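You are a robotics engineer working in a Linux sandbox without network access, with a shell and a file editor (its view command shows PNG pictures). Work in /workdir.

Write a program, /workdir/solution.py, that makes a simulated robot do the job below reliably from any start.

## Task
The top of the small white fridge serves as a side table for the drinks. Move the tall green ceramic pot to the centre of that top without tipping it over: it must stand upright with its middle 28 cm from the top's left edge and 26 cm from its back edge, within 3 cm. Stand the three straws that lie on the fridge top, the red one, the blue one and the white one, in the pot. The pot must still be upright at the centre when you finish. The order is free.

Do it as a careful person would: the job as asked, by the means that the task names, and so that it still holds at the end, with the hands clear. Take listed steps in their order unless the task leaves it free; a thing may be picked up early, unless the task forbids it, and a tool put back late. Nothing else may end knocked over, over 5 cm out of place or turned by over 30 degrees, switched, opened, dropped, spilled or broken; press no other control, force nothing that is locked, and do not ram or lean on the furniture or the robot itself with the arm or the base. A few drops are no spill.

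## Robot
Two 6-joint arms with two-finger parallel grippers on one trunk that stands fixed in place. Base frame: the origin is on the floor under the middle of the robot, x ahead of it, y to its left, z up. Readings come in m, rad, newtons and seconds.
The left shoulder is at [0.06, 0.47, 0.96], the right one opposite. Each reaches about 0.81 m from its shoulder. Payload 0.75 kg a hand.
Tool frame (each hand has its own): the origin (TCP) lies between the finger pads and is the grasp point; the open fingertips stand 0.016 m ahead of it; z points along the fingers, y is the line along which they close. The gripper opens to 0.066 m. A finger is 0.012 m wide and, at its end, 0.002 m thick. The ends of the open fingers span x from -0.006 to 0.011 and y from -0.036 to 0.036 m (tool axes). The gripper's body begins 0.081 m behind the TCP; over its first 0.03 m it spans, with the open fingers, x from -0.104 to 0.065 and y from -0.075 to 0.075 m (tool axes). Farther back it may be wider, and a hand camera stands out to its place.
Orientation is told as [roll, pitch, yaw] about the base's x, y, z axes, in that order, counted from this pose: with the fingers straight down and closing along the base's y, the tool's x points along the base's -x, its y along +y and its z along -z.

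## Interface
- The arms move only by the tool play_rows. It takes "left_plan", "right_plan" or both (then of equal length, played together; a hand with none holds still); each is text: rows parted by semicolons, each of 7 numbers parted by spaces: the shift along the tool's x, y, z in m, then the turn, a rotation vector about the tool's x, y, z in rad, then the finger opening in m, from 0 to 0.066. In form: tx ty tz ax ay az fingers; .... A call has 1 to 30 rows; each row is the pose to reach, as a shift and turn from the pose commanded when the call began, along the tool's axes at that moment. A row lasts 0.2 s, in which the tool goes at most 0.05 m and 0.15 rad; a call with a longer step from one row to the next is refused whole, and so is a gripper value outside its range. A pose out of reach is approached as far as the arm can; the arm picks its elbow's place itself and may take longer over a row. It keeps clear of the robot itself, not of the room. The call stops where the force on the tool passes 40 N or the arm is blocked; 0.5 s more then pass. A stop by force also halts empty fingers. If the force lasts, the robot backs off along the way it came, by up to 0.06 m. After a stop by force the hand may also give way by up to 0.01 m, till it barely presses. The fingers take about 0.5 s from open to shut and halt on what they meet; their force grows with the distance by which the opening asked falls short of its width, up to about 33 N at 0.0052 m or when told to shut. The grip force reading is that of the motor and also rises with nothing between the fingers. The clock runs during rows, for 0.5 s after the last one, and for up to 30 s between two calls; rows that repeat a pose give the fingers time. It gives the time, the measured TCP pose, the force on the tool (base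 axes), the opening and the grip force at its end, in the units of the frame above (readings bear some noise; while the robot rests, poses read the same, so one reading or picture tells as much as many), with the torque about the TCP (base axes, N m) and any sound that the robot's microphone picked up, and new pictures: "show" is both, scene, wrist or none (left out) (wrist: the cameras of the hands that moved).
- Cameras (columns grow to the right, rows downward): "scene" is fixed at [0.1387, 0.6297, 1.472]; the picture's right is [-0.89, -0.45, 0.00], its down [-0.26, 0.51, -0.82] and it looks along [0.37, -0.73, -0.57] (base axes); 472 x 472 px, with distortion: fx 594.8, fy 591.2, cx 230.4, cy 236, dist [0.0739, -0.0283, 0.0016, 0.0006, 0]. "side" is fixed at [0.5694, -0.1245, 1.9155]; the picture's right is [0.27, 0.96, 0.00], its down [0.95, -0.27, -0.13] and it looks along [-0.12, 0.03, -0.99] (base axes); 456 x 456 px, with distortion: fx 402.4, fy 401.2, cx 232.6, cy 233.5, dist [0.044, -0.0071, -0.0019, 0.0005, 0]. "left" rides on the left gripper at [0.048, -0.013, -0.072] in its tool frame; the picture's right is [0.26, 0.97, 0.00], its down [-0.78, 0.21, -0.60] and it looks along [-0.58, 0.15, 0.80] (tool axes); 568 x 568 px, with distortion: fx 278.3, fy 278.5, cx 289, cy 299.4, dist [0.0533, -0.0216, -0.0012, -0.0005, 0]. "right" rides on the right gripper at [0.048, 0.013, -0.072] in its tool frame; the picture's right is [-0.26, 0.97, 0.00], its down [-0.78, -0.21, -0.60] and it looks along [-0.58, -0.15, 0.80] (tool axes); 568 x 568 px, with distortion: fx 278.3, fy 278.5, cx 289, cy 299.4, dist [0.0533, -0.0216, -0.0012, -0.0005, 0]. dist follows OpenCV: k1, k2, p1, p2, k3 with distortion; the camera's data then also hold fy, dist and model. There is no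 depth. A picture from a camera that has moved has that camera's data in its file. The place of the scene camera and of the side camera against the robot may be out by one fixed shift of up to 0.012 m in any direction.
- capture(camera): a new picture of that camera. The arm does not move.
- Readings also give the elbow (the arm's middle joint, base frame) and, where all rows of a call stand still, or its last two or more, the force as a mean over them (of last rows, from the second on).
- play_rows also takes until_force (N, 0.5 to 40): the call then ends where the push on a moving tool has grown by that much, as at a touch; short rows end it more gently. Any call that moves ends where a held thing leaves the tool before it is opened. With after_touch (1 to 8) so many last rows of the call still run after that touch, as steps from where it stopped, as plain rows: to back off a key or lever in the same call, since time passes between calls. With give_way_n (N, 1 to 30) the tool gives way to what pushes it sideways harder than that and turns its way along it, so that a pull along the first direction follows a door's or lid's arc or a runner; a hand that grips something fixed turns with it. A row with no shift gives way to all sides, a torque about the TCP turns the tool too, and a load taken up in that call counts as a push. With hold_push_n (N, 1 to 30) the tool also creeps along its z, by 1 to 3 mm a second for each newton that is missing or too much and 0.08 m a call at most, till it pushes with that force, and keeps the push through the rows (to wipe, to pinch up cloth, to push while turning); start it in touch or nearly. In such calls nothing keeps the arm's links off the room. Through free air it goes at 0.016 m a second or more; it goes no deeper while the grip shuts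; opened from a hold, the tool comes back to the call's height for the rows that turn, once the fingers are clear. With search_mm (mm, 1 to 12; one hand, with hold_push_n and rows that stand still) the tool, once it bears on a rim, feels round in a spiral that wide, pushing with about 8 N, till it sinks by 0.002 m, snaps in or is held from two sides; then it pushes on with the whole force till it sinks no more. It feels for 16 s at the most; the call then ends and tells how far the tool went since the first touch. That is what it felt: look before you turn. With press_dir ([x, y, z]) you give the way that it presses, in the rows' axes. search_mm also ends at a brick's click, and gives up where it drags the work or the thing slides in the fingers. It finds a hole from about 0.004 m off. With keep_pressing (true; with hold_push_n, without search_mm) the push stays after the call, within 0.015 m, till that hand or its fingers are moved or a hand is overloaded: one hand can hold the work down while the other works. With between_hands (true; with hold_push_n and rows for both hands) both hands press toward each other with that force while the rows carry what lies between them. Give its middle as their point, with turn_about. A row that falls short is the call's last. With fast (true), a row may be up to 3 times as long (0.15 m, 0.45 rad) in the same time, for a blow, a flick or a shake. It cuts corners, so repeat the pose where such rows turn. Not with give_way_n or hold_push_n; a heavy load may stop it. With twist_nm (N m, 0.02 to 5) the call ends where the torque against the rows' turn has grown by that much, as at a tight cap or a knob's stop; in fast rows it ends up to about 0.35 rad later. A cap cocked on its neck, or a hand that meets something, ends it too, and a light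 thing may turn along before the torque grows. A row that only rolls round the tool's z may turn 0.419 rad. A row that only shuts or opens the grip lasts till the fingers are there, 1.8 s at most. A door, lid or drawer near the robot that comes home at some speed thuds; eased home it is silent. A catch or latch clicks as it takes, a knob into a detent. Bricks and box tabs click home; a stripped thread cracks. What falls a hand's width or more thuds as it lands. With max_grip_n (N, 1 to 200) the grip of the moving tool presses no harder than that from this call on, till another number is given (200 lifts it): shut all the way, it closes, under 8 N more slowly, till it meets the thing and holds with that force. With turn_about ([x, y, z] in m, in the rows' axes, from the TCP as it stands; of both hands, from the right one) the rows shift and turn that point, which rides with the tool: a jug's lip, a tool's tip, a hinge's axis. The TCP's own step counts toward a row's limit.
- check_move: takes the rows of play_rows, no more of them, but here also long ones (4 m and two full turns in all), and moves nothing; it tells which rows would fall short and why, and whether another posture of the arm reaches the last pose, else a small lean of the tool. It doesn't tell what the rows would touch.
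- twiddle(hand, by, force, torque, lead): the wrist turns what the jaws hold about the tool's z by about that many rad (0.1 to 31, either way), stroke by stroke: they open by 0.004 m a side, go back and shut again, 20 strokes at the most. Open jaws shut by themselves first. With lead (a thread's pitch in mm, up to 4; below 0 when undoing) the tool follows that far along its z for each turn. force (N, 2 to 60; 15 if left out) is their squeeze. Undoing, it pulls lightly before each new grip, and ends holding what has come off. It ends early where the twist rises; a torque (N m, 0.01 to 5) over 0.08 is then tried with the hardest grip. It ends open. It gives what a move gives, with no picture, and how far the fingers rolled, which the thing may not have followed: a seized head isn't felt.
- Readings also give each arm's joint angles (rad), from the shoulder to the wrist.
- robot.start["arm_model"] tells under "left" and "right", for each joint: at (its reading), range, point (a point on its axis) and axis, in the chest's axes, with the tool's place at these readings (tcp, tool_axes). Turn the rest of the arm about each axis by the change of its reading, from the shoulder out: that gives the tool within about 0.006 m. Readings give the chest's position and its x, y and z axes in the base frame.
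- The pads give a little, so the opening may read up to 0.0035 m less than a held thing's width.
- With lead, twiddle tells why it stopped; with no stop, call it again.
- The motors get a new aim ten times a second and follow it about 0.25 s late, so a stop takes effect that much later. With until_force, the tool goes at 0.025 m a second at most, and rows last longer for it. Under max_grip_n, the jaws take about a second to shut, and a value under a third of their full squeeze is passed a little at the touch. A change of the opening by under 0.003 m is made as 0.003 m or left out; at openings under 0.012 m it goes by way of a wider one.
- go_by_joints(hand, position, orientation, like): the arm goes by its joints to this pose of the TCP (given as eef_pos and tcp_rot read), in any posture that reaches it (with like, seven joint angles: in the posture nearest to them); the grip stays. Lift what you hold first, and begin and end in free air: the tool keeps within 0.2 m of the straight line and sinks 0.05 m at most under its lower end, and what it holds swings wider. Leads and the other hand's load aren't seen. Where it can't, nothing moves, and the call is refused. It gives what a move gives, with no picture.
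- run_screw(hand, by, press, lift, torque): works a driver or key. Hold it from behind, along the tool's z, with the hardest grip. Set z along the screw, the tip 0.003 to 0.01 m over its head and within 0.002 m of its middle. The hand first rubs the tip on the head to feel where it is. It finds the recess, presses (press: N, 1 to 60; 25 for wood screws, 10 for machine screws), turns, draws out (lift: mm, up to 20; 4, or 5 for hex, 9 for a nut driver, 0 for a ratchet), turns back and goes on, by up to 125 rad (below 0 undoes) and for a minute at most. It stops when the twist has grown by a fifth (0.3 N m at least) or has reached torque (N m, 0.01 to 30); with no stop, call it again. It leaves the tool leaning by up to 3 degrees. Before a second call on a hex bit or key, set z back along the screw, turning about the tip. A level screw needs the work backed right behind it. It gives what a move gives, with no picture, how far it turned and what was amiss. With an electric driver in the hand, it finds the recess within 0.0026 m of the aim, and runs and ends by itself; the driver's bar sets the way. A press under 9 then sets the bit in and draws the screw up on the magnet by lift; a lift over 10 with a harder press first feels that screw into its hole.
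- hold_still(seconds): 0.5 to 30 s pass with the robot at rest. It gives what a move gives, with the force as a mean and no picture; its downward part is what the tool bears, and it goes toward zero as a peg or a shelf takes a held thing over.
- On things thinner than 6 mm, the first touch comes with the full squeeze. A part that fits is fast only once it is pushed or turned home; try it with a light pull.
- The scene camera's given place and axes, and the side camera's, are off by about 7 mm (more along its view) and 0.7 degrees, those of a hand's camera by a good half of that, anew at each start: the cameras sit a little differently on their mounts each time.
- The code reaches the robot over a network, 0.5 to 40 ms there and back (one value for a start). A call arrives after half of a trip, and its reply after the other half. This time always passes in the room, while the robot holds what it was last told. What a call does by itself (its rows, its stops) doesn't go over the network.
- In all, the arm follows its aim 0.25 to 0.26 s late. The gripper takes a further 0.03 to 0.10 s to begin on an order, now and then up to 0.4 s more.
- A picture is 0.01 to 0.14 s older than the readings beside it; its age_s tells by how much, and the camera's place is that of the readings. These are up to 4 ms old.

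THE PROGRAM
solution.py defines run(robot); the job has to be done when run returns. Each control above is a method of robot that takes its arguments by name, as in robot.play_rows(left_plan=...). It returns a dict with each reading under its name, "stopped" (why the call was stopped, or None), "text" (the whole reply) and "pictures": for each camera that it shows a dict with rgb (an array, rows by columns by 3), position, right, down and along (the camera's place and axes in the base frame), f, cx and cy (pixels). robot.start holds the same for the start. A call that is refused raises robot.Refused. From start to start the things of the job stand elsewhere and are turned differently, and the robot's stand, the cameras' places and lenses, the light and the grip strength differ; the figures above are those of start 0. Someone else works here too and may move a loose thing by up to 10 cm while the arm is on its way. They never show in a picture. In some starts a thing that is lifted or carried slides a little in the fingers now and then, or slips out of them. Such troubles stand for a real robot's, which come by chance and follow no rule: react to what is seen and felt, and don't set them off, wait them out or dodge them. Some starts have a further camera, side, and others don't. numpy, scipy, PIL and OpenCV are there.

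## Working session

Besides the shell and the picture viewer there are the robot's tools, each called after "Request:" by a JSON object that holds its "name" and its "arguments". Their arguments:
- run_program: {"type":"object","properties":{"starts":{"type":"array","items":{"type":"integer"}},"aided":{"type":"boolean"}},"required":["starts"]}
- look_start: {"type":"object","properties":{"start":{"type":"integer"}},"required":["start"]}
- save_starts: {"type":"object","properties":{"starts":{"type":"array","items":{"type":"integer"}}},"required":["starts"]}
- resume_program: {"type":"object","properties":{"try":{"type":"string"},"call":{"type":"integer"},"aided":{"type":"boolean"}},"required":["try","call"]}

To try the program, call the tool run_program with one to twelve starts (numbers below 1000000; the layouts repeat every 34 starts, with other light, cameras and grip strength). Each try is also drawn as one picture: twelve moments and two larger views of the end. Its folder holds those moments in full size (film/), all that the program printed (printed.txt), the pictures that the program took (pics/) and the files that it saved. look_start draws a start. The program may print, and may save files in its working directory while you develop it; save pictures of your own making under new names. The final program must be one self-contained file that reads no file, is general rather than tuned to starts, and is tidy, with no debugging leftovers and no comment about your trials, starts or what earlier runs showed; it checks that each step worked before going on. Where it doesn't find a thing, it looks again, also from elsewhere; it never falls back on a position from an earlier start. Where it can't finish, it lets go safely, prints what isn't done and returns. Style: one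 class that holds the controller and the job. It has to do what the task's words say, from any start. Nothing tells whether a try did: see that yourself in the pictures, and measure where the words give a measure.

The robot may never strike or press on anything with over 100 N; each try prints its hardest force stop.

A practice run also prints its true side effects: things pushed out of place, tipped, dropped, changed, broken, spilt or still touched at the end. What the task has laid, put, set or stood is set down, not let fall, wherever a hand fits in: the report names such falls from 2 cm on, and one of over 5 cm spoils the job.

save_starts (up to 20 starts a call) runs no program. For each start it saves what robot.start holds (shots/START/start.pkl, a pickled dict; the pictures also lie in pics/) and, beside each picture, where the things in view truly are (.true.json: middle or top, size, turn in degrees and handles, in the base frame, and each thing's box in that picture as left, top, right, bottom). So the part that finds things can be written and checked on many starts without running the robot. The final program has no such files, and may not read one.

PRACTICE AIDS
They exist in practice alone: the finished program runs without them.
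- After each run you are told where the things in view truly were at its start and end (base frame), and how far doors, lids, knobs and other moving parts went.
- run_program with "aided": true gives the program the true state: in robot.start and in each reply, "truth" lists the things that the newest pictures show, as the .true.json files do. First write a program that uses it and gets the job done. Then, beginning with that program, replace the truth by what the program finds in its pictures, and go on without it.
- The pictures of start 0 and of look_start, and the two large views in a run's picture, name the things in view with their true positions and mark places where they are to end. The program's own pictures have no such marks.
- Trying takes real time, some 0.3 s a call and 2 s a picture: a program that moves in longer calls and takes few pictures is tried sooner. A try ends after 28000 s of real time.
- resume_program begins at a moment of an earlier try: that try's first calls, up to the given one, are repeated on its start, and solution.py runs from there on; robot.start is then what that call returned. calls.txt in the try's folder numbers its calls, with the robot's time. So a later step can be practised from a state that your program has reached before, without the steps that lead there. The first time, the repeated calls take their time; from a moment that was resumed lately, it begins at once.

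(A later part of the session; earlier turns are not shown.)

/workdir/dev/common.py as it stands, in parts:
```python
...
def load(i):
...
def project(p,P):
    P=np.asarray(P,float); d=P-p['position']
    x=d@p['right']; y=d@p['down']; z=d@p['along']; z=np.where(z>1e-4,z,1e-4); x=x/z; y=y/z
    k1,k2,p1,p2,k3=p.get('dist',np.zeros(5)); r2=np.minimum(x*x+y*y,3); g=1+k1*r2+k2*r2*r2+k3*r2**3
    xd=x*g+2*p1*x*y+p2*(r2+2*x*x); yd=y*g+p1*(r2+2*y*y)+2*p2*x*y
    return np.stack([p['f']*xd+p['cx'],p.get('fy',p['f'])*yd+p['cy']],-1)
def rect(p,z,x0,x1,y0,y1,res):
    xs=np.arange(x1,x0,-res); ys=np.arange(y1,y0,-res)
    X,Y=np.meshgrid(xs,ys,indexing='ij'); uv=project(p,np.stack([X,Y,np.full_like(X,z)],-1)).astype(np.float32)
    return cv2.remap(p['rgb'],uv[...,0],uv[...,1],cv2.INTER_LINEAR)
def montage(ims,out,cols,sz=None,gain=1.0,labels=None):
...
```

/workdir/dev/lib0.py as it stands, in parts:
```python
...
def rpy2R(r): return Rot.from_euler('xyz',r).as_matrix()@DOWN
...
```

View /workdir/dev/o.png

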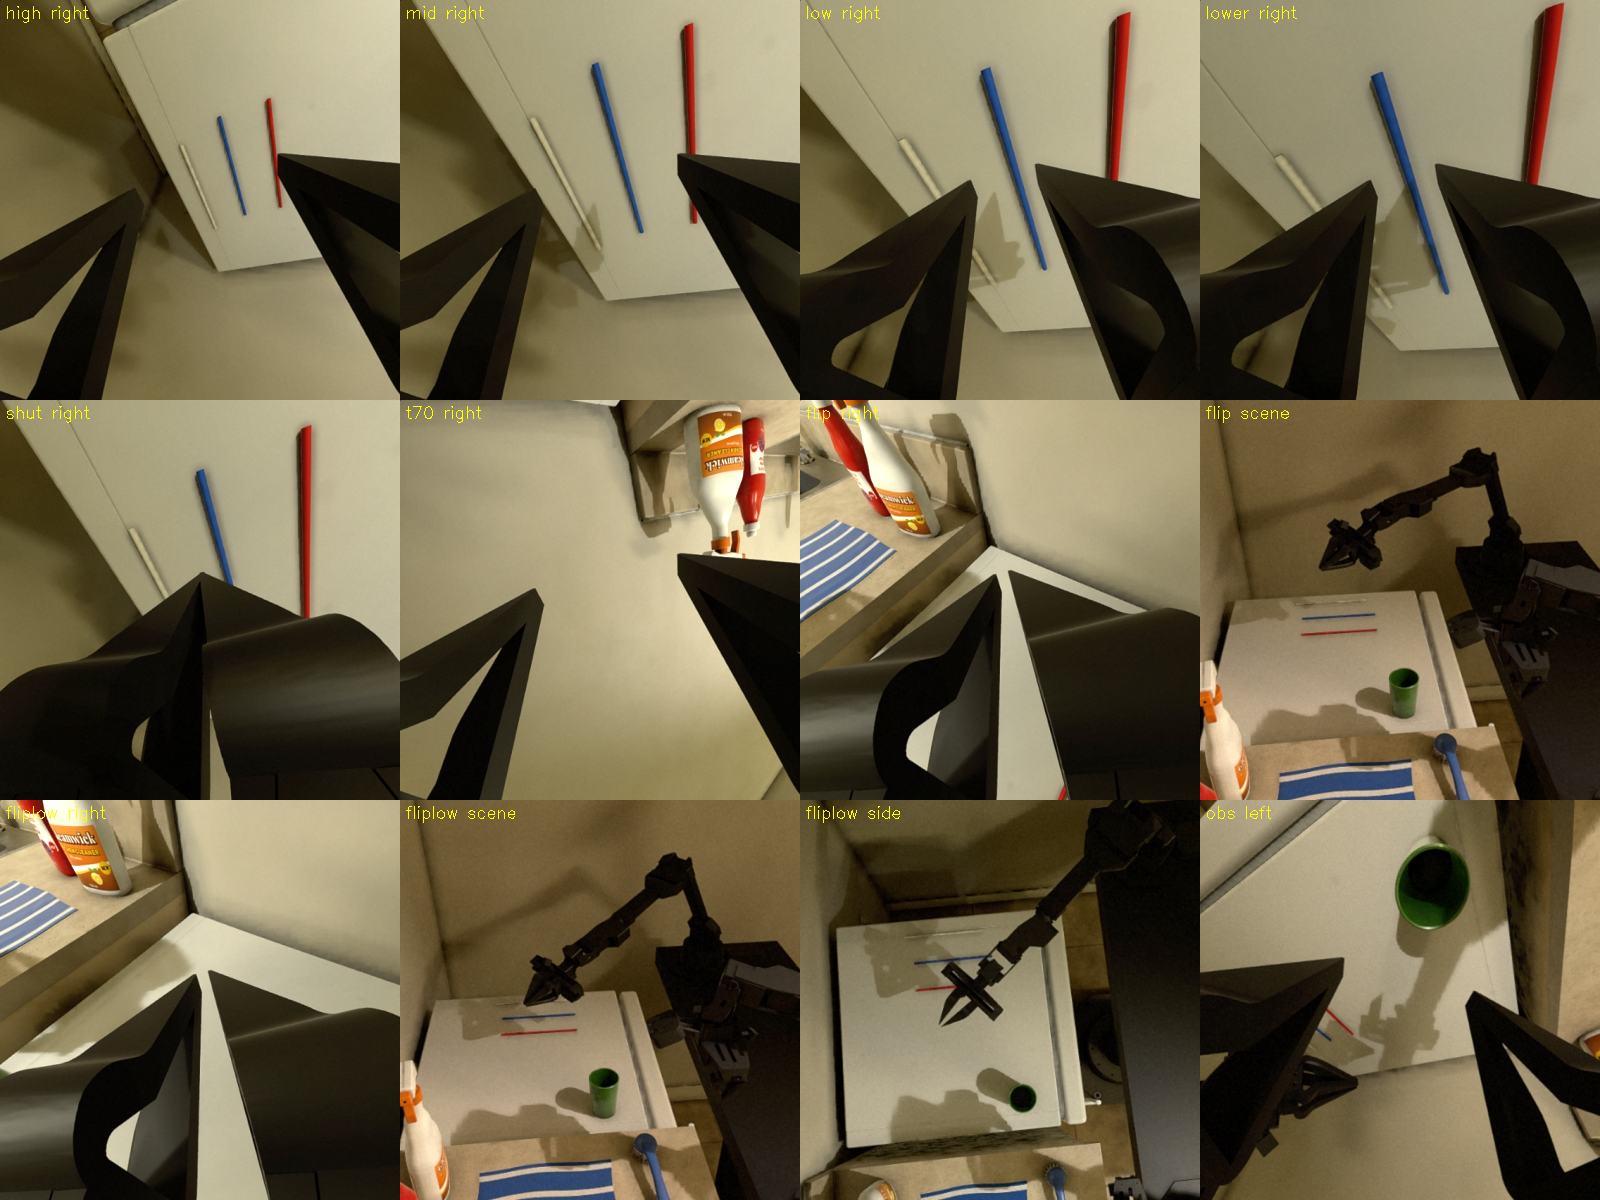

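```bash
cd /workdir/dev; cat >> common.py <<'E'
from scipy.spatial.transform import Rotation as Rot
from scipy.optimize import least_squares
from scipy import ndimage as ndi
def adjust(p,x):
    q=dict(p); R=Rot.from_rotvec(x[:3]).as_matrix()
    for k in('right','down','along'): q[k]=R@p[k]
    q['position']=p['position']+x[3:6]; return q
def rays(p,uv):
    uv=np.asarray(uv,float).reshape(-1,1,2)
    K=np.array([[p['f'],0,p['cx']],[0,p.get('fy',p['f']),p['cy']],[0,0,1]])
    n=cv2.undistortPoints(uv,K,np.asarray(p.get('dist',np.zeros(5)),float)).reshape(-1,2)
    d=n[:,:1]*p['right']+n[:,1:]*p['down']+p['along']; return d/np.linalg.norm(d,axis=1,keepdims=True)
def onplane(p,uv,z):
    d=rays(p,uv); return p['position']+d*((z-p['position'][2])/d[:,2])[:,None]
E
cat > r2.py <<'E'
from common import *
# register side views by the true red/blue straws, average them
acc=[]
res=0.001
for i in range(40):
    s,T=load(i); p=s['pictures']['side']; c=T['top']
    if p['position'][2]>2.05: continue
    im=rect(p,0.853,c[0]-.15,c[0]+.12,c[1]-.22,c[1]-.03,res).astype(float)
    cs=[]
    for m in (im[...,0]/(im[...,1]+5)>1.6, im[...,2]/(im[...,0]+5)>1.0):
        lab,n=ndi.label(m); k=np.argmax(np.bincount(lab.ravel())[1:])+1; r,cc=np.nonzero(lab==k)
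        cs.append((c[0]+.12-(r.min()+r.max())/2*res,c[1]-.03-cc.mean()*res,(r.max()-r.min())*res))
    cs=np.array(cs)
    if abs(cs[:,2]-.197).max()>.008: continue
    off=cs[:,:2].mean(0)-(T['straws'][0]+T['straws'][1])[:2]/2
    o=c[:2]+off
    g=rect(p,0.85,o[0]-.3805,o[0]+.32,o[1]-.3505,o[1]+.35,res).astype(float).mean(2)
    g/=np.median(g[200:500,200:500]); acc.append(g)
    print(i,np.round(off*1e3),end='; ')
A=np.median(acc,0); cv2.imwrite('o.png',np.clip(A*200,0,255).astype(np.uint8))
px=np.median(A[:,200:500],1); py=np.median(A[150:500],0)
print(len(acc))
for k in list(range(45,90,2))+list(range(570,652,2)): print('x%.0f:%.2f'%(320-k,px[k]),end=' ')
print()
for k in list(range(64,90,2))+list(range(612,636,2)): print('y%.0f:%.2f'%(350-k,py[k]),end=' ')
E
python3 r2.py
```

```text
2 [-6.  8.]; 5 [5. 3.]; Traceback (most recent call last):
  File "/workdir/dev/r2.py", line 11, in <module>
    lab,n=ndi.label(m); k=np.argmax(np.bincount(lab.ravel())[1:])+1; r,cc=np.nonzero(lab==k)
                          ~~~~~~~~~^^^^^^^^^^^^^^^^^^^^^^^^^^^^^^
    return _wrapfunc(a, 'argmax', axis=axis, out=out, **kwds)
    return bound(*args, **kwds)
ValueError: attempt to get argmax of an empty sequence
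```

View /workdir/dev/o.png

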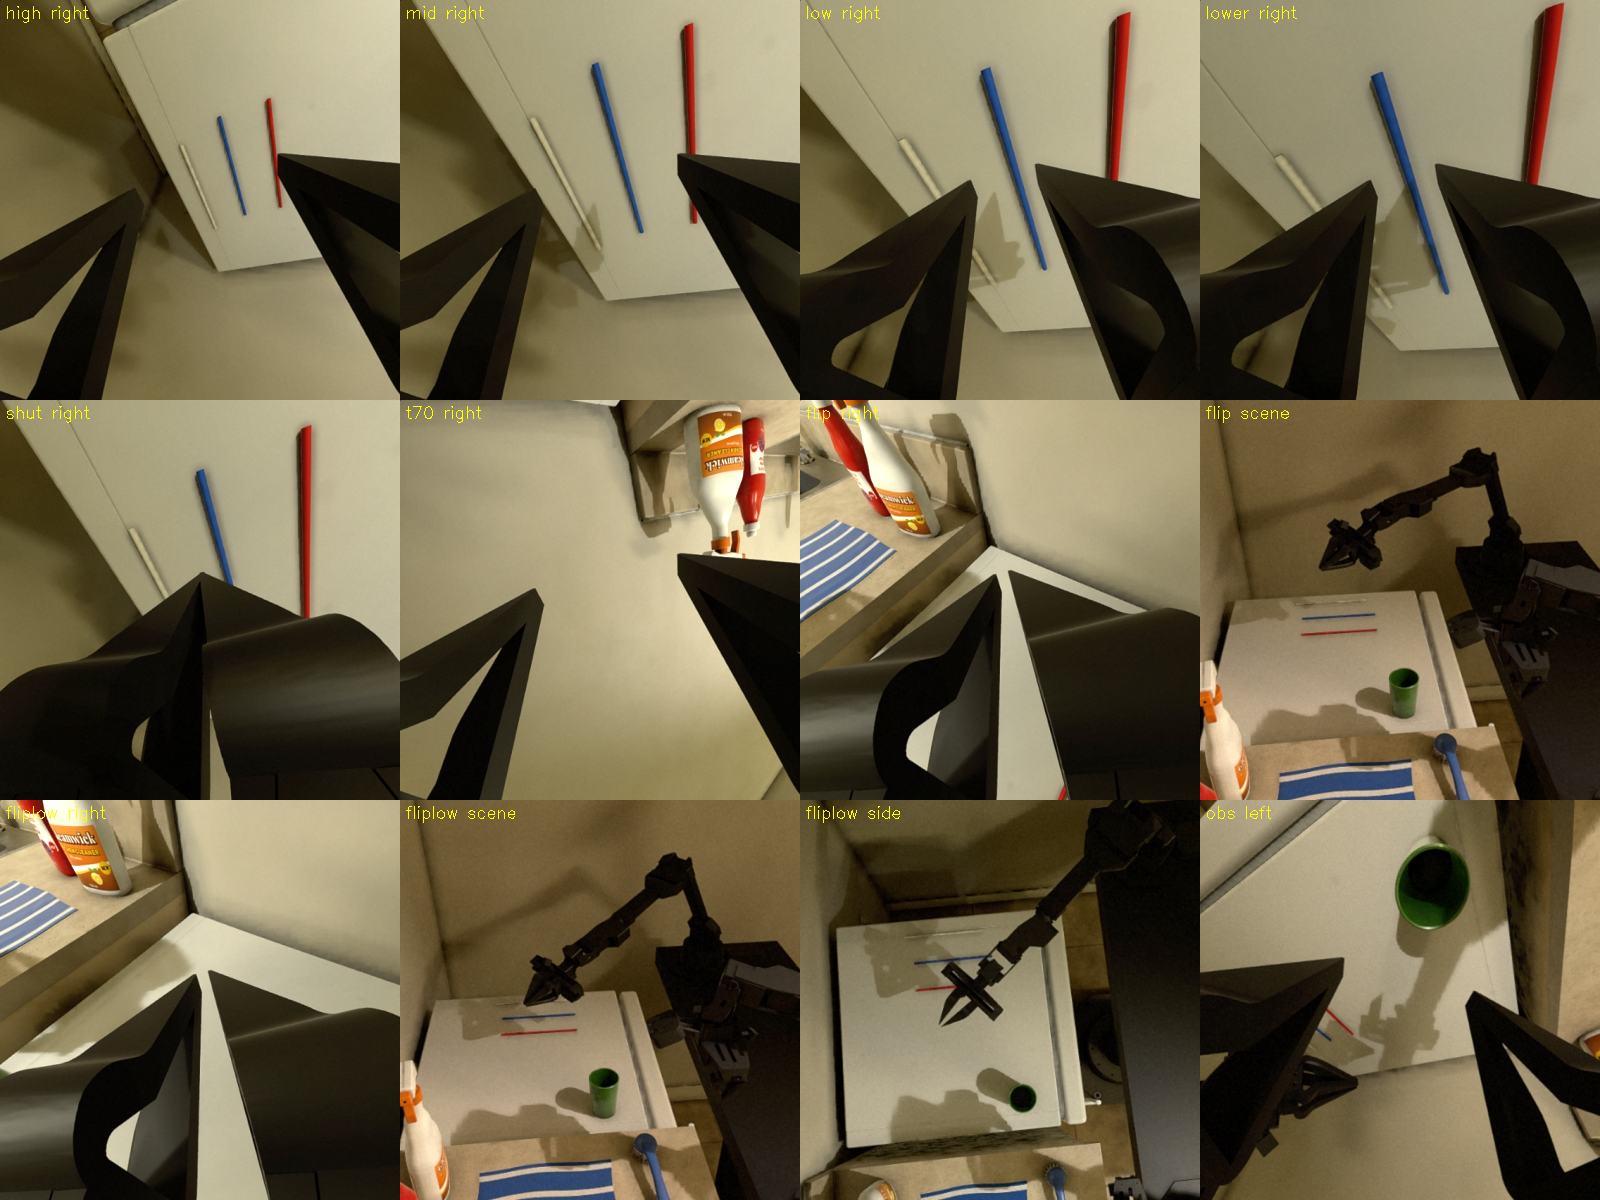

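```bash
cd /workdir/dev; python3 - <<'E'
s=open('r2.py').read()
s=s.replace("    cs=[]\n","    cs=[]; l=np.log((im+6)/(np.median(im,(0,1))+6)); e=l[...,0]-l[...,2]; f=l[...,0]-l[...,1]\n")
s=s.replace("(im[...,0]/(im[...,1]+5)>1.6, im[...,2]/(im[...,0]+5)>1.0)","(f>.45*np.percentile(f,99), -e>.45*np.percentile(-e,99))")
s=s.replace("if abs(cs[:,2]-.197).max()>.008","if abs(cs[:,2]-.197).max()>.006")
open('r2.py','w').write(s)
E
python3 r2.py
```

```text
0 [-4. -2.]; 1 [ 1. -2.]; 2 [-6.  8.]; 3 [ 2. -2.]; 5 [6. 3.]; 8 [-10.   2.]; 9 [  7. -10.]; 10 [-6.  7.]; 11 [ 9. -1.]; 12 [-0.  3.]; 13 [-3.  2.]; 14 [-1. -7.]; 15 [16. 11.]; 16 [1. 1.]; 17 [7. 8.]; 18 [-1. -6.]; 19 [-3.  1.]; 20 [-3.  2.]; 22 [0. 3.]; 23 [-5.  1.]; 24 [8. 9.]; 28 [ 3. 10.]; 29 [-9. -1.]; 30 [-9. -5.]; 32 [5. 1.]; 33 [-4.  5.]; 34 [ 6. -4.]; 35 [-5.  1.]; 36 [-3.  3.]; 37 [5. 5.]; 38 [6. 1.]; 39 [-3.  2.]; 32
x275:0.02 x273:0.01 x271:0.02 x269:0.06 x267:0.36 x265:0.75 x263:0.97 x261:1.01 x259:1.01 x257:1.00 x255:1.00 x253:1.01 x251:1.01 x249:1.01 x247:1.01 x245:1.01 x243:1.00 x241:1.00 x239:1.00 x237:1.00 x235:1.00 x233:1.00 x231:1.00 x-250:0.64 x-252:0.59 x-254:0.60 x-256:0.61 x-258:0.67 x-260:0.77 x-262:0.88 x-264:0.96 x-266:1.03 x-268:1.08 x-270:1.10 x-272:1.10 x-274:1.10 x-276:1.10 x-278:1.10 x-280:1.10 x-282:1.10 x-284:1.10 x-286:1.10 x-288:1.11 x-290:1.10 x-292:1.10 x-294:1.10 x-296:1.11 x-298:1.14 x-300:1.18 x-302:1.15 x-304:1.08 x-306:0.58 x-308:0.35 x-310:0.23 x-312:0.19 x-314:0.19 x-316:0.18 x-318:0.19 x-320:0.20 x-322:0.21 x-324:0.21 x-326:0.21 x-328:0.22 x-330:0.22 
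y286:0.25 y284:0.25 y282:0.25 y280:0.24 y278:0.23 y276:0.26 y274:0.48 y272:0.76 y270:1.08 y268:1.17 y266:1.18 y264:1.17 y262:1.16 y-262:0.81 y-264:0.81 y-266:0.81 y-268:0.79 y-270:0.70 y-272:0.46 y-274:0.25 y-276:0.18 y-278:0.15 y-280:0.16 y-282:0.17 y-284:0.16 
```

```bash
cd /workdir/dev; cat > kin.py <<'E'
from common import *
from lib0 import rpy2R
J=[0,1,3,4,5,6]
def fk(m,q,chest=np.array([0,0,.96])):
    R=np.eye(3); t=np.zeros(3); ax=[];pt=[]
    for k,j in enumerate(J):
        a=np.array(m['axis'][j]); a/=np.linalg.norm(a); p=np.array(m['point'][j]); ax.append(R@a); pt.append(R@p+t)
        r=Rot.from_rotvec(a*(q[k]-m['at'][j])).as_matrix()
        t=R@(p-r@p)+t; R=R@r
    P=R@np.array(m['tcp'])+t; T=R@np.array(m['tool_axes']).T
    Jc=np.array([np.r_[np.cross(a,P-p),a] for a,p in zip(ax,pt)]).T
    return P+chest,T,Jc
def ik(m,p,R,q):
    q=np.array(q,float)
    for _ in range(30):
        P,T,Jc=fk(m,q); e=np.r_[p-P,Rot.from_matrix(R@T.T).as_rotvec()]
        q+=np.linalg.solve(Jc.T@Jc+1e-6*np.eye(6),Jc.T@e)
    return q
if __name__=='__main__':
    np.set_printoptions(suppress=True,linewidth=200,precision=4)
    D=pickle.load(open('../runs/003_start4/log.pkl','rb')); m=D['start']['arm_model']['right']
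    for h in('left','right'):
        mm=D['start']['arm_model'][h]
        P,T,Jc=fk(mm,np.zeros(6)); print(h,P,T,Jc,sep='\n')
    for e in D['log']:
        if e['cam']!='right': continue
        r=e['read']; q=np.array(r['right_joint angles'])[J]; P,T,_=fk(m,q)
        print(e['tag'],np.round((P-r['right_eef_pos'])*1e3,1),np.round(np.degrees(Rot.from_matrix(T@rpy2R(r['right_tcp_rot']).T).as_rotvec()),2),'lag',np.round((ik(m,*e['cmd']['right'],q)-q)*1e3,1))
E
python3 kin.py
```

```text
left
[0.1194 0.4699 1.7598]
[[ 1.      0.0009 -0.0008]
 [-0.0009  1.     -0.    ]
 [ 0.0008  0.0001  1.    ]]
[[-0.0001  0.7998  0.4998 -0.0001  0.1997 -0.0001]
 [-0.0594 -0.     -0.      0.0001 -0.      0.    ]
 [-0.     -0.0594  0.0001 -0.      0.0001 -0.    ]
 [ 0.      0.0001  0.0001 -0.      0.      0.    ]
 [ 0.      1.      1.     -0.0001  1.     -0.    ]
 [-1.      0.      0.     -1.      0.     -1.    ]]
right
[ 0.1194 -0.47    1.7598]
[[ 1.     -0.001  -0.0009]
 [ 0.001   1.      0.0001]
 [ 0.0009 -0.0001  1.    ]]
[[-0.      0.7998  0.4999 -0.      0.1998 -0.0001]
 [ 0.0594  0.      0.     -0.      0.     -0.    ]
 [ 0.     -0.0594  0.0001  0.     -0.     -0.    ]
 [ 0.     -0.     -0.     -0.     -0.0001 -0.0001]
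 [ 0.      1.      1.      0.0001  1.      0.0001]
 [ 1.      0.     -0.      1.     -0.0001  1.    ]]
high [ 0.  -0.1 -0.2] [-0.02 -0.01 -0.11] lag [  0.8  14.6 -15.5  -2.6   0.2   0.1]
mid [ 0.2 -0.4 -0.2] [-0.09 -0.02 -0.1 ] lag [ 0.6  9.2  3.8 -2.7 -6.6  0.8]
low [-0.4  0.2 -0.8] [-0.03  0.17 -0.03] lag [ 0.6  8.6  2.3 -4.7 -1.6  0.8]
lower [0.  0.2 0. ] [ 0.03  0.07 -0.06] lag [ 0.6  8.3 10.  -4.7 -7.   0.7]
shut [-0.  -0.2  0. ] [-0.04 -0.02 -0.06] lag [  3.6 -27.8  -8.2  -2.7   0.4   0.8]
t35 [-0.2  0.1 -0.5] [-0.    0.03  0.08] lag [  3.2 -27.9  -0.3   3.1  -2.   -7.8]
t70 [-0.2  0.6  0.1] [ 0.02 -0.02  0.05] lag [  1.3   5.3  -3.3   2.8 -19.3  -3.8]
flip [ 0.1  0.3 -0.8] [0.06 0.09 0.  ] lag [  0.6   0.9   1.2   2.5 -10.   -5.4]
fliplow [ 0.2 -0.1 -0.3] [ 0.01 -0.01 -0.  ] lag [ -3.4   6.9  12.8 -40.5 -13.6  41.7]
```

```bash
cd /workdir/dev; cat > f1.py <<'E'
from common import *
L=pickle.load(open('../runs/003_start4/log.pkl','rb'))['log']
# finger outline check: hull of a finger in tool coordinates
from lib0 import rpy2R
ims=[]
for e in L:
    if e['tag'] in('mid','low','flip','obs') and e['cam'] in('left','right'):
        h=e['cam']; p=e['pic']; r=e['read']; P=np.array(r[h+'_eef_pos']); R=rpy2R(r[h+'_tcp_rot']); w=r[h+'_grip_width']/2
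        im=np.clip((p['rgb']/255.)**.6*280,0,255).astype(np.uint8)
        for sg in(-1,1):
            pts=np.array([[x,sg*(w+y),z] for x,y,z in [(.006,0,.016),(-.006,0,.016),(.006,.003,.016),(.022,0,-.05),(-.022,0,-.05),(.022,.03,-.05),(-.022,.03,-.05),(.012,.014,-.01)]])
            uv=project(p,P+pts@R.T)
            cv2.polylines(im,[cv2.convexHull(uv.astype(np.int32))],True,(255,0,255),1)
            for u in uv[:2]: cv2.circle(im,tuple(u.astype(int)),2,(0,255,0),-1)
        ims.append(im)
montage(ims,'o.png',4,440)
E
python3 f1.py
```

```text
(no output)
```

View /workdir/dev/o.png

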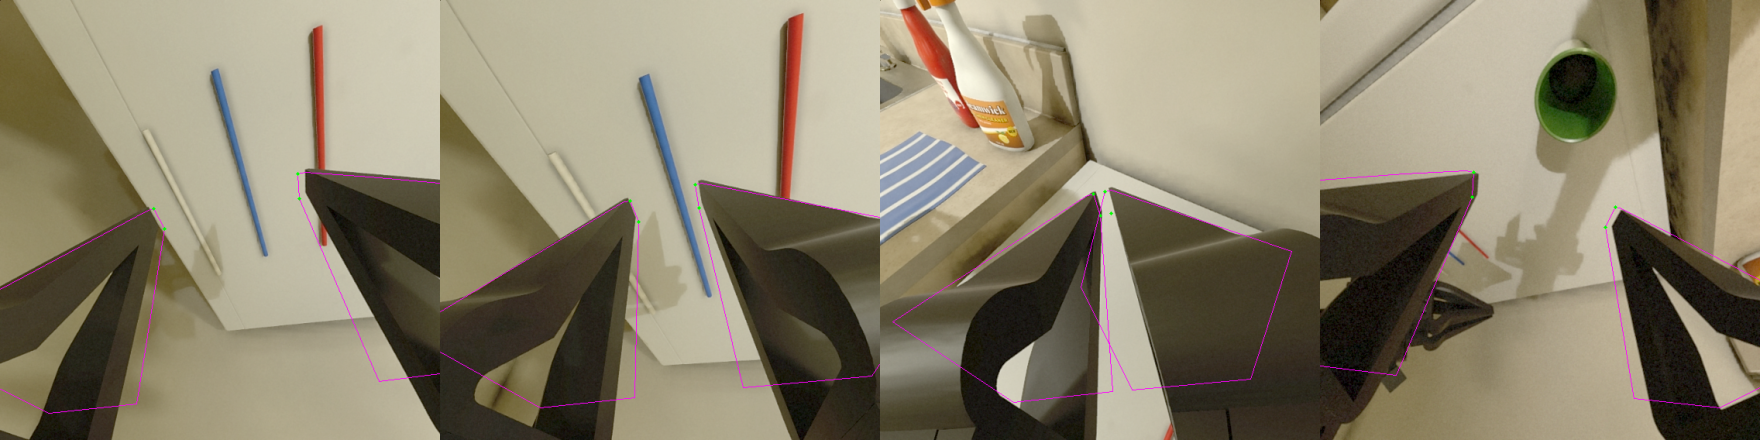

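```bash
cd /workdir/dev; cat > p0_head.py <<'E'
"""Move the green pot to the centre of the fridge top and stand the three straws in it."""
from types import SimpleNamespace

import cv2
import numpy as np
from scipy import ndimage
from scipy.optimize import least_squares
from scipy.spatial.transform import Rotation

UP = np.array([0.0, 0.0, 1.0])
FINGERS_DOWN = np.diag([-1.0, 1.0, -1.0])
TIP_AHEAD = 0.016
WIDE_OPEN = 0.066

# Edges of the fridge top, counted from the place where the pot is to stand (m).
BACK, LEFT, RIGHT = 0.263, 0.275, -0.269
FRONT, DOOR_BACK, DOOR_FRONT = -0.248, -0.263, -0.309
FRIDGE_HEIGHT = 0.85

POT_HEIGHT, POT_FLOOR = 0.095, 0.009
RIM_OUTER, RIM_INNER, POT_FOOT = 0.0315, 0.0285, 0.026
STRAW_LENGTH, STRAW_RADIUS = 0.197, 0.003


# ---------------------------------------------------------------- geometry

def unit(v):
    return v / np.linalg.norm(v, axis=-1, keepdims=True)


def turn(rotvec):
    return Rotation.from_rotvec(rotvec).as_matrix()


def rotvec(matrix):
    return Rotation.from_matrix(matrix).as_rotvec()


def heading(angle):
    """Level unit vector(s) at this angle from the base's x."""
    return np.stack([np.cos(angle), np.sin(angle), np.zeros_like(angle)], -1)


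def bearing(v):
    return np.arctan2(v[1], v[0])


def level_distance(a, b):
    return np.linalg.norm((np.asarray(a) - b)[..., :2], axis=-1)


def tool_axes(azimuth, tilt):
    """Tool axes with the fingers raised by tilt from straight down toward azimuth."""
    return turn(azimuth * UP) @ turn([0, -tilt, 0]) @ FINGERS_DOWN


def segment_distance(point, a, b):
    """Level distance of point(s) from the segment a-b."""
    along, offset = (b - a)[:2], (point - a)[..., :2]
    share = np.clip(offset @ along / max(along @ along, 1e-12), 0, 1)
    return np.linalg.norm(offset - np.multiply.outer(share, along), axis=-1)


E
cat > p1_view.py <<'E'
# ---------------------------------------------------------------- pictures

def make_view(picture, hand=None):
    """Camera model and log-colour image; hand is (TCP, axes, opening) for a hand's camera."""
    smooth = cv2.GaussianBlur(picture["rgb"].astype(np.float32), (0, 0), 0.7)
    view = SimpleNamespace(
        position=np.array(picture["position"], float),
        axes=np.array([picture["right"], picture["down"], picture["along"]], float),
        focal=np.array([picture["f"], picture.get("fy", picture["f"])], float),
        centre=np.array([picture["cx"], picture["cy"]], float),
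        dist=np.array(picture.get("dist", np.zeros(5)), float),
        log=np.log(smooth + 6), grey=np.log(smooth.mean(2) + 6),
        free=np.ones(smooth.shape[:2], np.uint8), on_hand=hand is not None)
    if hand is not None:
        tcp, axes, opening = hand
        outline = [(0.006, 0, TIP_AHEAD), (0.006, 0.003, TIP_AHEAD), (-0.006, 0, TIP_AHEAD),
                   (0.012, 0.014, -0.01), (0.024, 0, -0.045), (0.024, 0.035, -0.045),
                   (0, 0.07, -0.06), (-0.06, 0, -0.085), (-0.06, 0.08, -0.085)]
        for side in (-1, 1):
            corners = [(x, side * (opening / 2 + y), z) for x, y, z in outline]
            pixels = project(view, tcp + np.array(corners) @ axes.T)
            cv2.fillConvexPoly(view.free, cv2.convexHull(pixels.astype(np.int32)), 0)
        view.free = cv2.erode(view.free, np.ones((17, 17), np.uint8))
    return view


def moved(view, rotation=np.zeros(3), shift=np.zeros(3)):
    """The same picture with the camera turned about itself and shifted."""
    return SimpleNamespace(**{**vars(view), "position": view.position + shift,
                              "axes": view.axes @ turn(rotation).T})


def project(view, points):
    local = (points - view.position) @ view.axes.T
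    depth = np.maximum(local[..., 2], 1e-4)
    x, y = local[..., 0] / depth, local[..., 1] / depth
    k1, k2, p1, p2, k3 = view.dist
    r2 = np.minimum(x * x + y * y, 2.5)
    gain = 1 + r2 * (k1 + r2 * (k2 + r2 * k3))
    x, y = np.clip(x, -5, 5), np.clip(y, -5, 5)
    bent = np.stack([x * gain + 2 * p1 * x * y + p2 * (r2 + 2 * x * x),
                     y * gain + p1 * (r2 + 2 * y * y) + 2 * p2 * x * y], -1)
    return bent * view.focal + view.centre


def rays(view, pixels):
    matrix = np.array([[view.focal[0], 0, view.centre[0]], [0, view.focal[1], view.centre[1]], [0, 0, 1]])
    flat = cv2.undistortPoints(np.asarray(pixels, float).reshape(-1, 1, 2), matrix, view.dist).reshape(-1, 2)
    return unit(np.c_[flat, np.ones(len(flat))] @ view.axes)


def sample(image, pixels):
    """The image's values at these pixels; 0 outside it."""
    flat = pixels.reshape(-1, 2).astype(np.float32)
    padded = np.concatenate([flat, np.zeros((-len(flat) % 1024, 2), np.float32)]).reshape(-1, 1024, 2)
    values = cv2.remap(image, padded, None, cv2.INTER_LINEAR)
    return values.reshape(-1, *image.shape[2:])[:len(flat)].reshape(pixels.shape[:-1] + image.shape[2:])


def visible(view, pixels):
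    inside = np.all((pixels > 3) & (pixels < np.array(view.free.shape[::-1]) - 4), axis=-1)
    return inside & (sample(view.free, pixels) > 0)


def image_normals(view, points, along, toward):
    """Pixels of points on a curve, and the curve's unit normals there on the side of toward."""
    pixels = project(view, points)
    tangent = unit(project(view, points + 1e-4 * along) - pixels + 1e-12)
    normal = np.stack([-tangent[..., 1], tangent[..., 0]], -1)
    side = np.sum((project(view, points + 1e-4 * toward) - pixels) * normal, -1, keepdims=True)
    return pixels, np.where(side < 0, -normal, normal)


def find_steps(view, image, pixels, normals, reach, least):
    """Along each normal, the pixel at which the image rises most, and whether there is one."""
    offsets = np.arange(-reach - 1.5, reach + 1.6, 0.5)
    across = pixels[:, None] + offsets[:, None] * normals[:, None]
    sideways = np.stack([-normals[:, 1], normals[:, 0]], -1)[:, None]
    profile = sum(sample(image, across + k * sideways) for k in (-1.5, 0, 1.5)) / 3
    rise = profile[:, 6:] - profile[:, :-6]
    rise[~(visible(view, across[:, 6:]) & visible(view, across[:, :-6]))] = 0
    best = np.argmax(np.minimum(rise, 0.5 + 0.2 * rise) * (1 - 0.5 * (offsets[3:-3] / reach) ** 2), axis=1)
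    index = np.arange(len(best))
    near = np.abs(np.arange(rise.shape[1]) - best[:, None]) <= 3
    weight = np.maximum(rise - 0.5 * rise[index, best][:, None], 1e-9) * near
    found = pixels + (weight @ offsets[3:-3] / weight.sum(1))[:, None] * normals
    return found, (rise[index, best] > least) & visible(view, pixels)


# ---------------------------------------------------------------- the fridge top

def top_to_base(top, points):
    """top is (x, y, z, yaw) of the pot's place on the fridge top."""
    return top[:3] + points @ turn(top[3] * UP).T


def inside_top(top, points, margin):
    x, y, _ = np.moveaxis((points - top[:3]) @ turn(top[3] * UP), -1, 0)
    return (x > FRONT + margin) & (x < BACK - margin) & (y > RIGHT + margin) & (y < LEFT - margin)


def top_outline(view, top):
    """Points on the top's edges, the way to their bright side, and the edge each belongs to."""
    edges = [(0, BACK, -1), (0, FRONT, 1), (0, DOOR_BACK, -1), (0, DOOR_FRONT, 1), (1, RIGHT, 1), (1, LEFT, -1)]
    camera = (view.position - top[:3]) @ turn(top[3] * UP)
    points, bright, names = [], [], []
    for name, (axis, place, sign) in enumerate(edges):
        if place == LEFT and camera[1] > LEFT + 0.1:
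            continue  # from there the counter hides this edge
        for other in np.linspace(-0.24, 0.25, 36):
            points.append((place, other, 0) if axis == 0 else (other, place, 0))
            bright.append(sign * np.eye(3)[axis])
            names.append(name)
    return np.array(points), np.array(bright), np.array(names)


def register(view, top, spread):
    """Fit the camera and the top's pose (covariance spread) to the edges in the picture.

    Returns (corrected view, top, spread, the camera's turn), or None if the top isn't seen well enough.
    """
    points, bright, names = top_outline(view, top)
    along = np.cross(bright, UP)
    unknown = spread[0, 0] > 0.03 ** 2
    grey = cv2.GaussianBlur(view.grey, (0, 0), 2.0 if view.on_hand else 1.0)
    _, normals = image_normals(view, top_to_base(top, points), along, bright)

    def contrast(pixels):
        step = (4.5 if view.on_hand else 2.5) * normals
        rise = sample(grey, pixels + step) - sample(grey, pixels - step)
        return np.sum(np.clip(rise / 0.2, -0.5, 1) * visible(view, pixels), axis=-1)

    start = np.zeros(10)
    if unknown:
        grid = np.arange(-0.24, 0.241, 0.008)
        shifts = np.stack(np.meshgrid(grid, grid, [0]), -1).reshape(-1, 3)
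        yaws = np.radians(np.arange(-12, 13, 3))
        scores = np.array([contrast(project(view, top_to_base(top + [0, 0, 0, yaw], points) + shifts[:, None]))
                           for yaw in yaws])
        yaw, shift = np.unravel_index(np.argmax(scores), scores.shape)
        start[6:] = *shifts[shift], yaws[yaw]
    else:
        widest = np.radians(9 if view.on_hand else 3)
        grid = np.linspace(-widest, widest, 21)
        turns = np.stack(np.meshgrid(grid, grid, grid[2:-2:2]), -1).reshape(-1, 3) @ view.axes
        scores = contrast(project(view, view.position + (top_to_base(top, points) - view.position) @ turn(turns)))
        start[:3] = turns[np.argmax(scores * (1 - 0.1 * np.sum(turns ** 2, 1) / widest ** 2))]

    stiffness = np.zeros((10, 10))
    stiffness[:6, :6] = np.diag(1 / np.repeat([np.radians(3 if view.on_hand else 0.6), 0.007], 3))
    stiffness[6:, 6:] = np.linalg.cholesky(np.linalg.inv(spread)).T
    x = start
    for reach in (14, 9, 5, 3) if view.on_hand else (7, 5, 3, 2):
        pixels, normals = image_normals(moved(view, x[:3], x[3:6]), top_to_base(top + x[6:], points), along, bright)
        found, good = find_steps(view, view.grey, pixels, normals, reach, 0.04)
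        if good.sum() < 20:
            return None

        def misfit(x):
            model = project(moved(view, x[:3], x[3:6]), top_to_base(top + x[6:], points[good]))
            return np.sum((model - found[good]) * normals[good], axis=1)

        def residuals(x):
            off = misfit(x) / (0.35 * reach)
            return np.r_[0.6 * off / (1 + off ** 2) ** 0.4, stiffness @ x]

        fit = least_squares(residuals, x, x_scale=0.01)
        x = fit.x
    agree = names[good][np.abs(misfit(x)) < 2]
    if len(agree) < 0.5 * visible(view, pixels).sum() or min(np.sum(agree < 4), np.sum(agree >= 4)) < 8:
        return None
    return moved(view, x[:3], x[3:6]), top + x[6:], np.linalg.inv(fit.jac.T @ fit.jac)[6:, 6:], x[:3]


E
cat > t_reg.py <<'E'
import sys,time
from common import load,montage
from lib0 import rpy2R
exec(open('p0_head.py').read()+open('p1_view.py').read())
np.set_printoptions(suppress=True,linewidth=200,precision=1)
def view_of(s,c): return make_view(s['pictures'][c],(np.array(s[c+'_eef_pos']),rpy2R(s[c+'_tcp_rot']),s[c+'_grip_width']) if c in('left','right') else None)
def true_top(T): return np.r_[T['top']+[.003,-.003,0],0]
if __name__=='__main__':
  for i in range(40):
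    s,T=load(i); top=np.array([.6,-.08,.85,0]); sp=np.diag([.15,.15,.01,.1])**2; out=f'{i:2d}'; t0=time.time()
    for c in('scene','right','left','side'):
        v=view_of(s,c); r=register(v,top,sp)
        if r is None: out+=f' | {c} none'; continue
        v2,top,sp,w=r
        e=(top-true_top(T))*[1e3,1e3,1e3,57.3]
        out+=f' | {c} {e}'+(f' w{np.degrees(w)}' if c in('left','right') else '')
    print(out,'%.1fs'%(time.time()-t0))
E
python3 t_reg.py
```

```text
 0 | scene [ -3. -17.   0.  -0.] | right [ 4.1 -3.7  9.5  0.3] w[ 3.2 -2.1  0.1] | left [ 3.6 -1.9  9.2  0.2] w[-3.7  0.5  0.1] | side [ 2.3 -2.4  8.8  0.1] 1.6s
 1 | scene [-8.  -0.1  2.   0. ] | right [-10.3  -4.5   3.5  -0.1] w[-2.8 -1.7  0.8] | left [-7.3 -5.7  3.7 -0. ] w[-2.5  3.1  0.9] | side [-6.1 -5.   2.   0. ] 1.5s
 2 | scene [-3.5  2.1 10.2  0.3] | right [-2.2  3.9 11.1  0.1] w[-0.8 -0.4  3.6] | left none | side [-1.8  3.1  8.4 -0.1] 1.2s
 3 | scene [ 8.6 29.8  1.1  0.4] | right [ 1.3 12.4 10.3  0.2] w[ 0.7 -0.5  2.8] | left none | side [-0.8  6.1 10.2  0.1] 1.3s
 4 | scene [11.4 11.3 -5.1  0.3] | right [-2.5  0.   2.7 -0.2] w[-2.8 -2.6 -3. ] | left none | side [-1.5 -1.2  4.  -0.2] 1.4s
 5 | scene [-10.4  -0.3  -5.5  -0.4] | right [-8.2 -2.3 -5.5 -0.3] w[-0.5  0.3 -1.4] | left none | side [-4.6 -1.  -4.7 -0.1] 1.2s
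 6 | scene [-0.5  9.2  0.1  0.8] | right [-7.4  5.9 -0.8  0.6] w[ 0.1 -1.  -0.4] | left [-6.2  5.9  0.1  0.6] w[ 2.5 -0.6 -0.9] | side [-6.7  1.9  2.4  0.3] 1.2s
 7 | scene [-2.3 14.4  9.3  0.1] | right [-6.3  4.1  8.2 -0. ] w[-0.6 -1.6  3.6] | left none | side [-3.8  3.6  8.9  0. ] 1.2s
 8 | scene [-13.3  14.   -4.2   0.2] | right [-12.1   9.3  -6.2   0.2] w[ 1.5  2.2 -2.5] | left none | side [-9.5  4.4  0.4 -0. ] 1.6s
 9 | scene [ 6.2 -2.8  3.7  0.1] | right [ 3.  -2.1  1.5  0.1] w[ 0.8  1.3 -3.3] | left none | side [ 0.9 -6.9  3.4 -0. ] 1.4s
10 | scene [-18.1   9.3   4.   -0.6] | right [-3.2  3.5 10.3  0.1] w[-1.5 -4.3 -2.4] | left none | side [-5.5 -0.3  8.6 -0. ] 1.2s
11 | scene [-2.  -6.  -1.5  0.4] | right [-14.7  -6.5  -4.2  -0.1] w[ 2.4  4.2 -0.7] | left [-10.3  -2.2  -4.4  -0.2] w[-2.8  2.2 -0. ] | side [-7.8 -1.7 -3.1  0. ] 1.2s
12 | scene [-11.2   4.8   3.5  -0.4] | right [-4.9 -0.1  4.4 -0.1] w[2.1 0.2 2.2] | left [-4.6 -3.1  4.  -0. ] w[-0.5  0.5 -1.1] | side [-3.4 -2.8  4.2  0. ] 1.3s
13 | scene [ 8.3 22.3 -1.   0.3] | right [-0.8  6.7  2.1  0.2] w[-0.8 -2.8 -1.4] | left [-2.3 10.6 -0.8  0.2] w[ 1.9 -2.  -0.9] | side [-3.4  7.6 -0.9  0.2] 1.7s
14 | scene [12.2 13.1  4.2  0.4] | right [4.2 7.6 6.7 0.2] w[0.1 0.1 1.1] | left none | side [3.2 3.  8.5 0.1] 1.6s
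15 | scene [10.  23.   8.1  0.1] | right [-0.2  9.  11.3 -0.1] w[-0.7 -1.3 -0.3] | left none | side [ 0.3  9.9  8.5 -0.1] 1.4s
16 | scene [ 3.4  1.7 -2.2  0.2] | right [ 2.  -3.7 -0.6  0.1] w[-1.4 -0.9 -0.9] | left none | side [ 1.3 -5.6  1.1  0. ] 1.1s
17 | scene [-1.7 -1.2  0.7 -0.2] | right [-1.9 -3.1  6.  -0.2] w[-2.7 -3.3  2.8] | left [-5.5 -6.9  6.6 -0.2] w[ 2.2  2.6 -0.8] | side [-4.4 -4.7  5.1 -0.2] 1.6s
18 | scene [ 3.3 23.4 -0.   0.3] | right [-0.5  6.9  3.6  0.3] w[ 0.7 -1.6  0.9] | left none | side [-1.   5.4  4.9  0.1] 1.2s
19 | scene [-5.  11.1 -0.7 -0.6] | right [ 1.8  3.7  2.  -0.3] w[ 0.6 -0.9  0.9] | left none | side [-0.5  1.4  1.4 -0.3] 1.1s
20 | scene [ 9.3 15.7  1.3  0.4] | right [-3.   8.1  3.6 -0. ] w[ 0.6 -1.2 -2.1] | left [-7.4  8.4  4.2 -0.1] w[ 1.9 -2.4  2.2] | side [-6.4  8.3  4.7 -0.1] 1.3s
21 | scene [ 0.4  3.7 -1.9 -0.1] | right [-2.5 -5.3  2.  -0.1] w[ 2.6  0.7 -1.5] | left [-5.9 -2.2  3.7 -0.2] w[ 3.9 -4.1  0.7] | side [-5.6 -0.3  3.2 -0.2] 1.3s
22 | scene [-4.4 20.4  0.8  0.3] | right [-13.   12.5  -2.4   0.4] w[1.  1.9 0.8] | left none | side [-9.2  7.8 -0.   0.1] 1.2s
23 | scene [-9.3 35.4  3.7  0. ] | right [-6.1 25.1  5.9  0.2] w[-0.  -3.   2.4] | left [-3.3 19.   7.5  0.3] w[-1.4 -1.   0.2] | side [-4.3 12.3  5.9  0.1] 1.2s
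24 | scene [-0.9  4.1 -4.9 -0.3] | right [-6.2  0.4 -4.8 -0. ] w[-0.  -1.1  0.1] | left [-5.9  0.6 -6.2  0. ] w[ 1.1 -0.2 -3.5] | side [-5.2  3.3 -4.2  0.1] 1.4s
25 | scene [-2.8 23.2 -1.4 -0. ] | right [-6.7  9.5  0.6 -0. ] w[ 0.4  0.9 -1.5] | left none | side [-6.2  5.8  5.3  0. ] 1.3s
26 | scene [-0.8 -4.6 -1.5 -0.3] | right [-4.6 -2.5 -0.2 -0.5] w[2.  2.2 0.3] | left [-6.6 -0.  -0.5 -0.6] w[ 0.4 -2.9 -0.3] | side [-5.1  3.9  0.3 -0.3] 1.1s
27 | scene [-12.2  13.3  -5.9  -0.8] | right [-14.    2.8   3.1  -0.8] w[ 1.2 -1.7  1.9] | left none | side [-11.7   2.9   2.9  -0.6] 1.3s
28 | scene [-5.5 15.6  2.8  0.1] | right [-4.6  8.5 -0.2  0.2] w[ 0.2 -1.5  4.5] | left none | side [-4.   9.4  2.4  0.2] 1.4s
29 | scene [ 3.5 -4.4 -6.9  0.3] | right [ 1.2 -5.5 -7.   0.3] w[ 0.4 -1.  -2.7] | left [-1.3 -3.3 -2.2  0.2] w[ 1.3 -1.7  0.9] | side [-1.9 -4.7  1.3 -0. ] 1.2s
30 | scene [-13.1  27.3  -0.8  -0.4] | right [-13.7  12.5   0.9  -0.3] w[0.6 1.8 3. ] | left none | side [-11.3   5.4   2.7  -0.1] 1.4s
31 | scene [-0.8  2.7 -0.4  0.1] | right [-3.9 -1.   0.3  0.1] w[-1.9 -0.7 -4.4] | left none | side [-4.2 -1.6  1.9 -0.1] 1.4s
32 | scene [-9.6  6.9  4.5 -0. ] | right [-9.6  3.8  3.6 -0. ] w[-2.2 -0.8  1.1] | left none | side [-7.3  1.3  1.6 -0.2] 1.7s
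33 | scene [-2.2 10.3 -0.2  0.3] | right [-5.9  4.8  2.   0.1] w[-0.2  2.3  3.1] | left none | side [-6.7  2.   2.   0. ] 1.4s
34 | scene [ 7.5 -3.6  0.7  0.3] | right [ 3.1 -2.8  2.6  0.4] w[ 3.  -0.1  0.3] | left [ 0.7 -1.8  4.4  0.4] w[-3.4  1.6  1. ] | side [ 0.4 -2.7  2.8  0.3] 1.6s
35 | scene [-10.6 -10.7  -4.2  -0. ] | right [-4.9 -7.1 -3.2  0.1] w[-3.  -1.5  1.1] | left [-5.9 -7.9 -1.2  0.1] w[-2.2  3.6  0.3] | side [-4.3 -4.2  1.9  0.2] 1.2s
36 | scene [-4.8  8.2  5.1  0.2] | right [-7.2  8.8  1.7  0.1] w[-0.8  1.1  3.4] | left none | side [-5.3  7.2  2.1  0.1] 1.1s
37 | scene [ 9.3 12.   8.2  0.6] | right [-1.7  8.9  8.4  0.1] w[0.1 1.1 2.4] | left [-1.   4.2  9.   0.2] w[0.2 0.1 2. ] | side [-1.   4.5  6.   0.1] 1.3s
38 | scene [-9.9  1.2  2.3 -0.2] | right [-9.  -0.1  2.7 -0.1] w[-1.1 -1.2 -3.5] | left none | side [-4.6 -1.4  6.8 -0. ] 1.2s
39 | scene [-13.7   8.5  -4.8   0. ] | right [-15.5   7.5  -3.4   0.1] w[-0.1  0.7 -0.8] | left none | side [-11.6   4.8   0.4  -0.1] 1.6s
```

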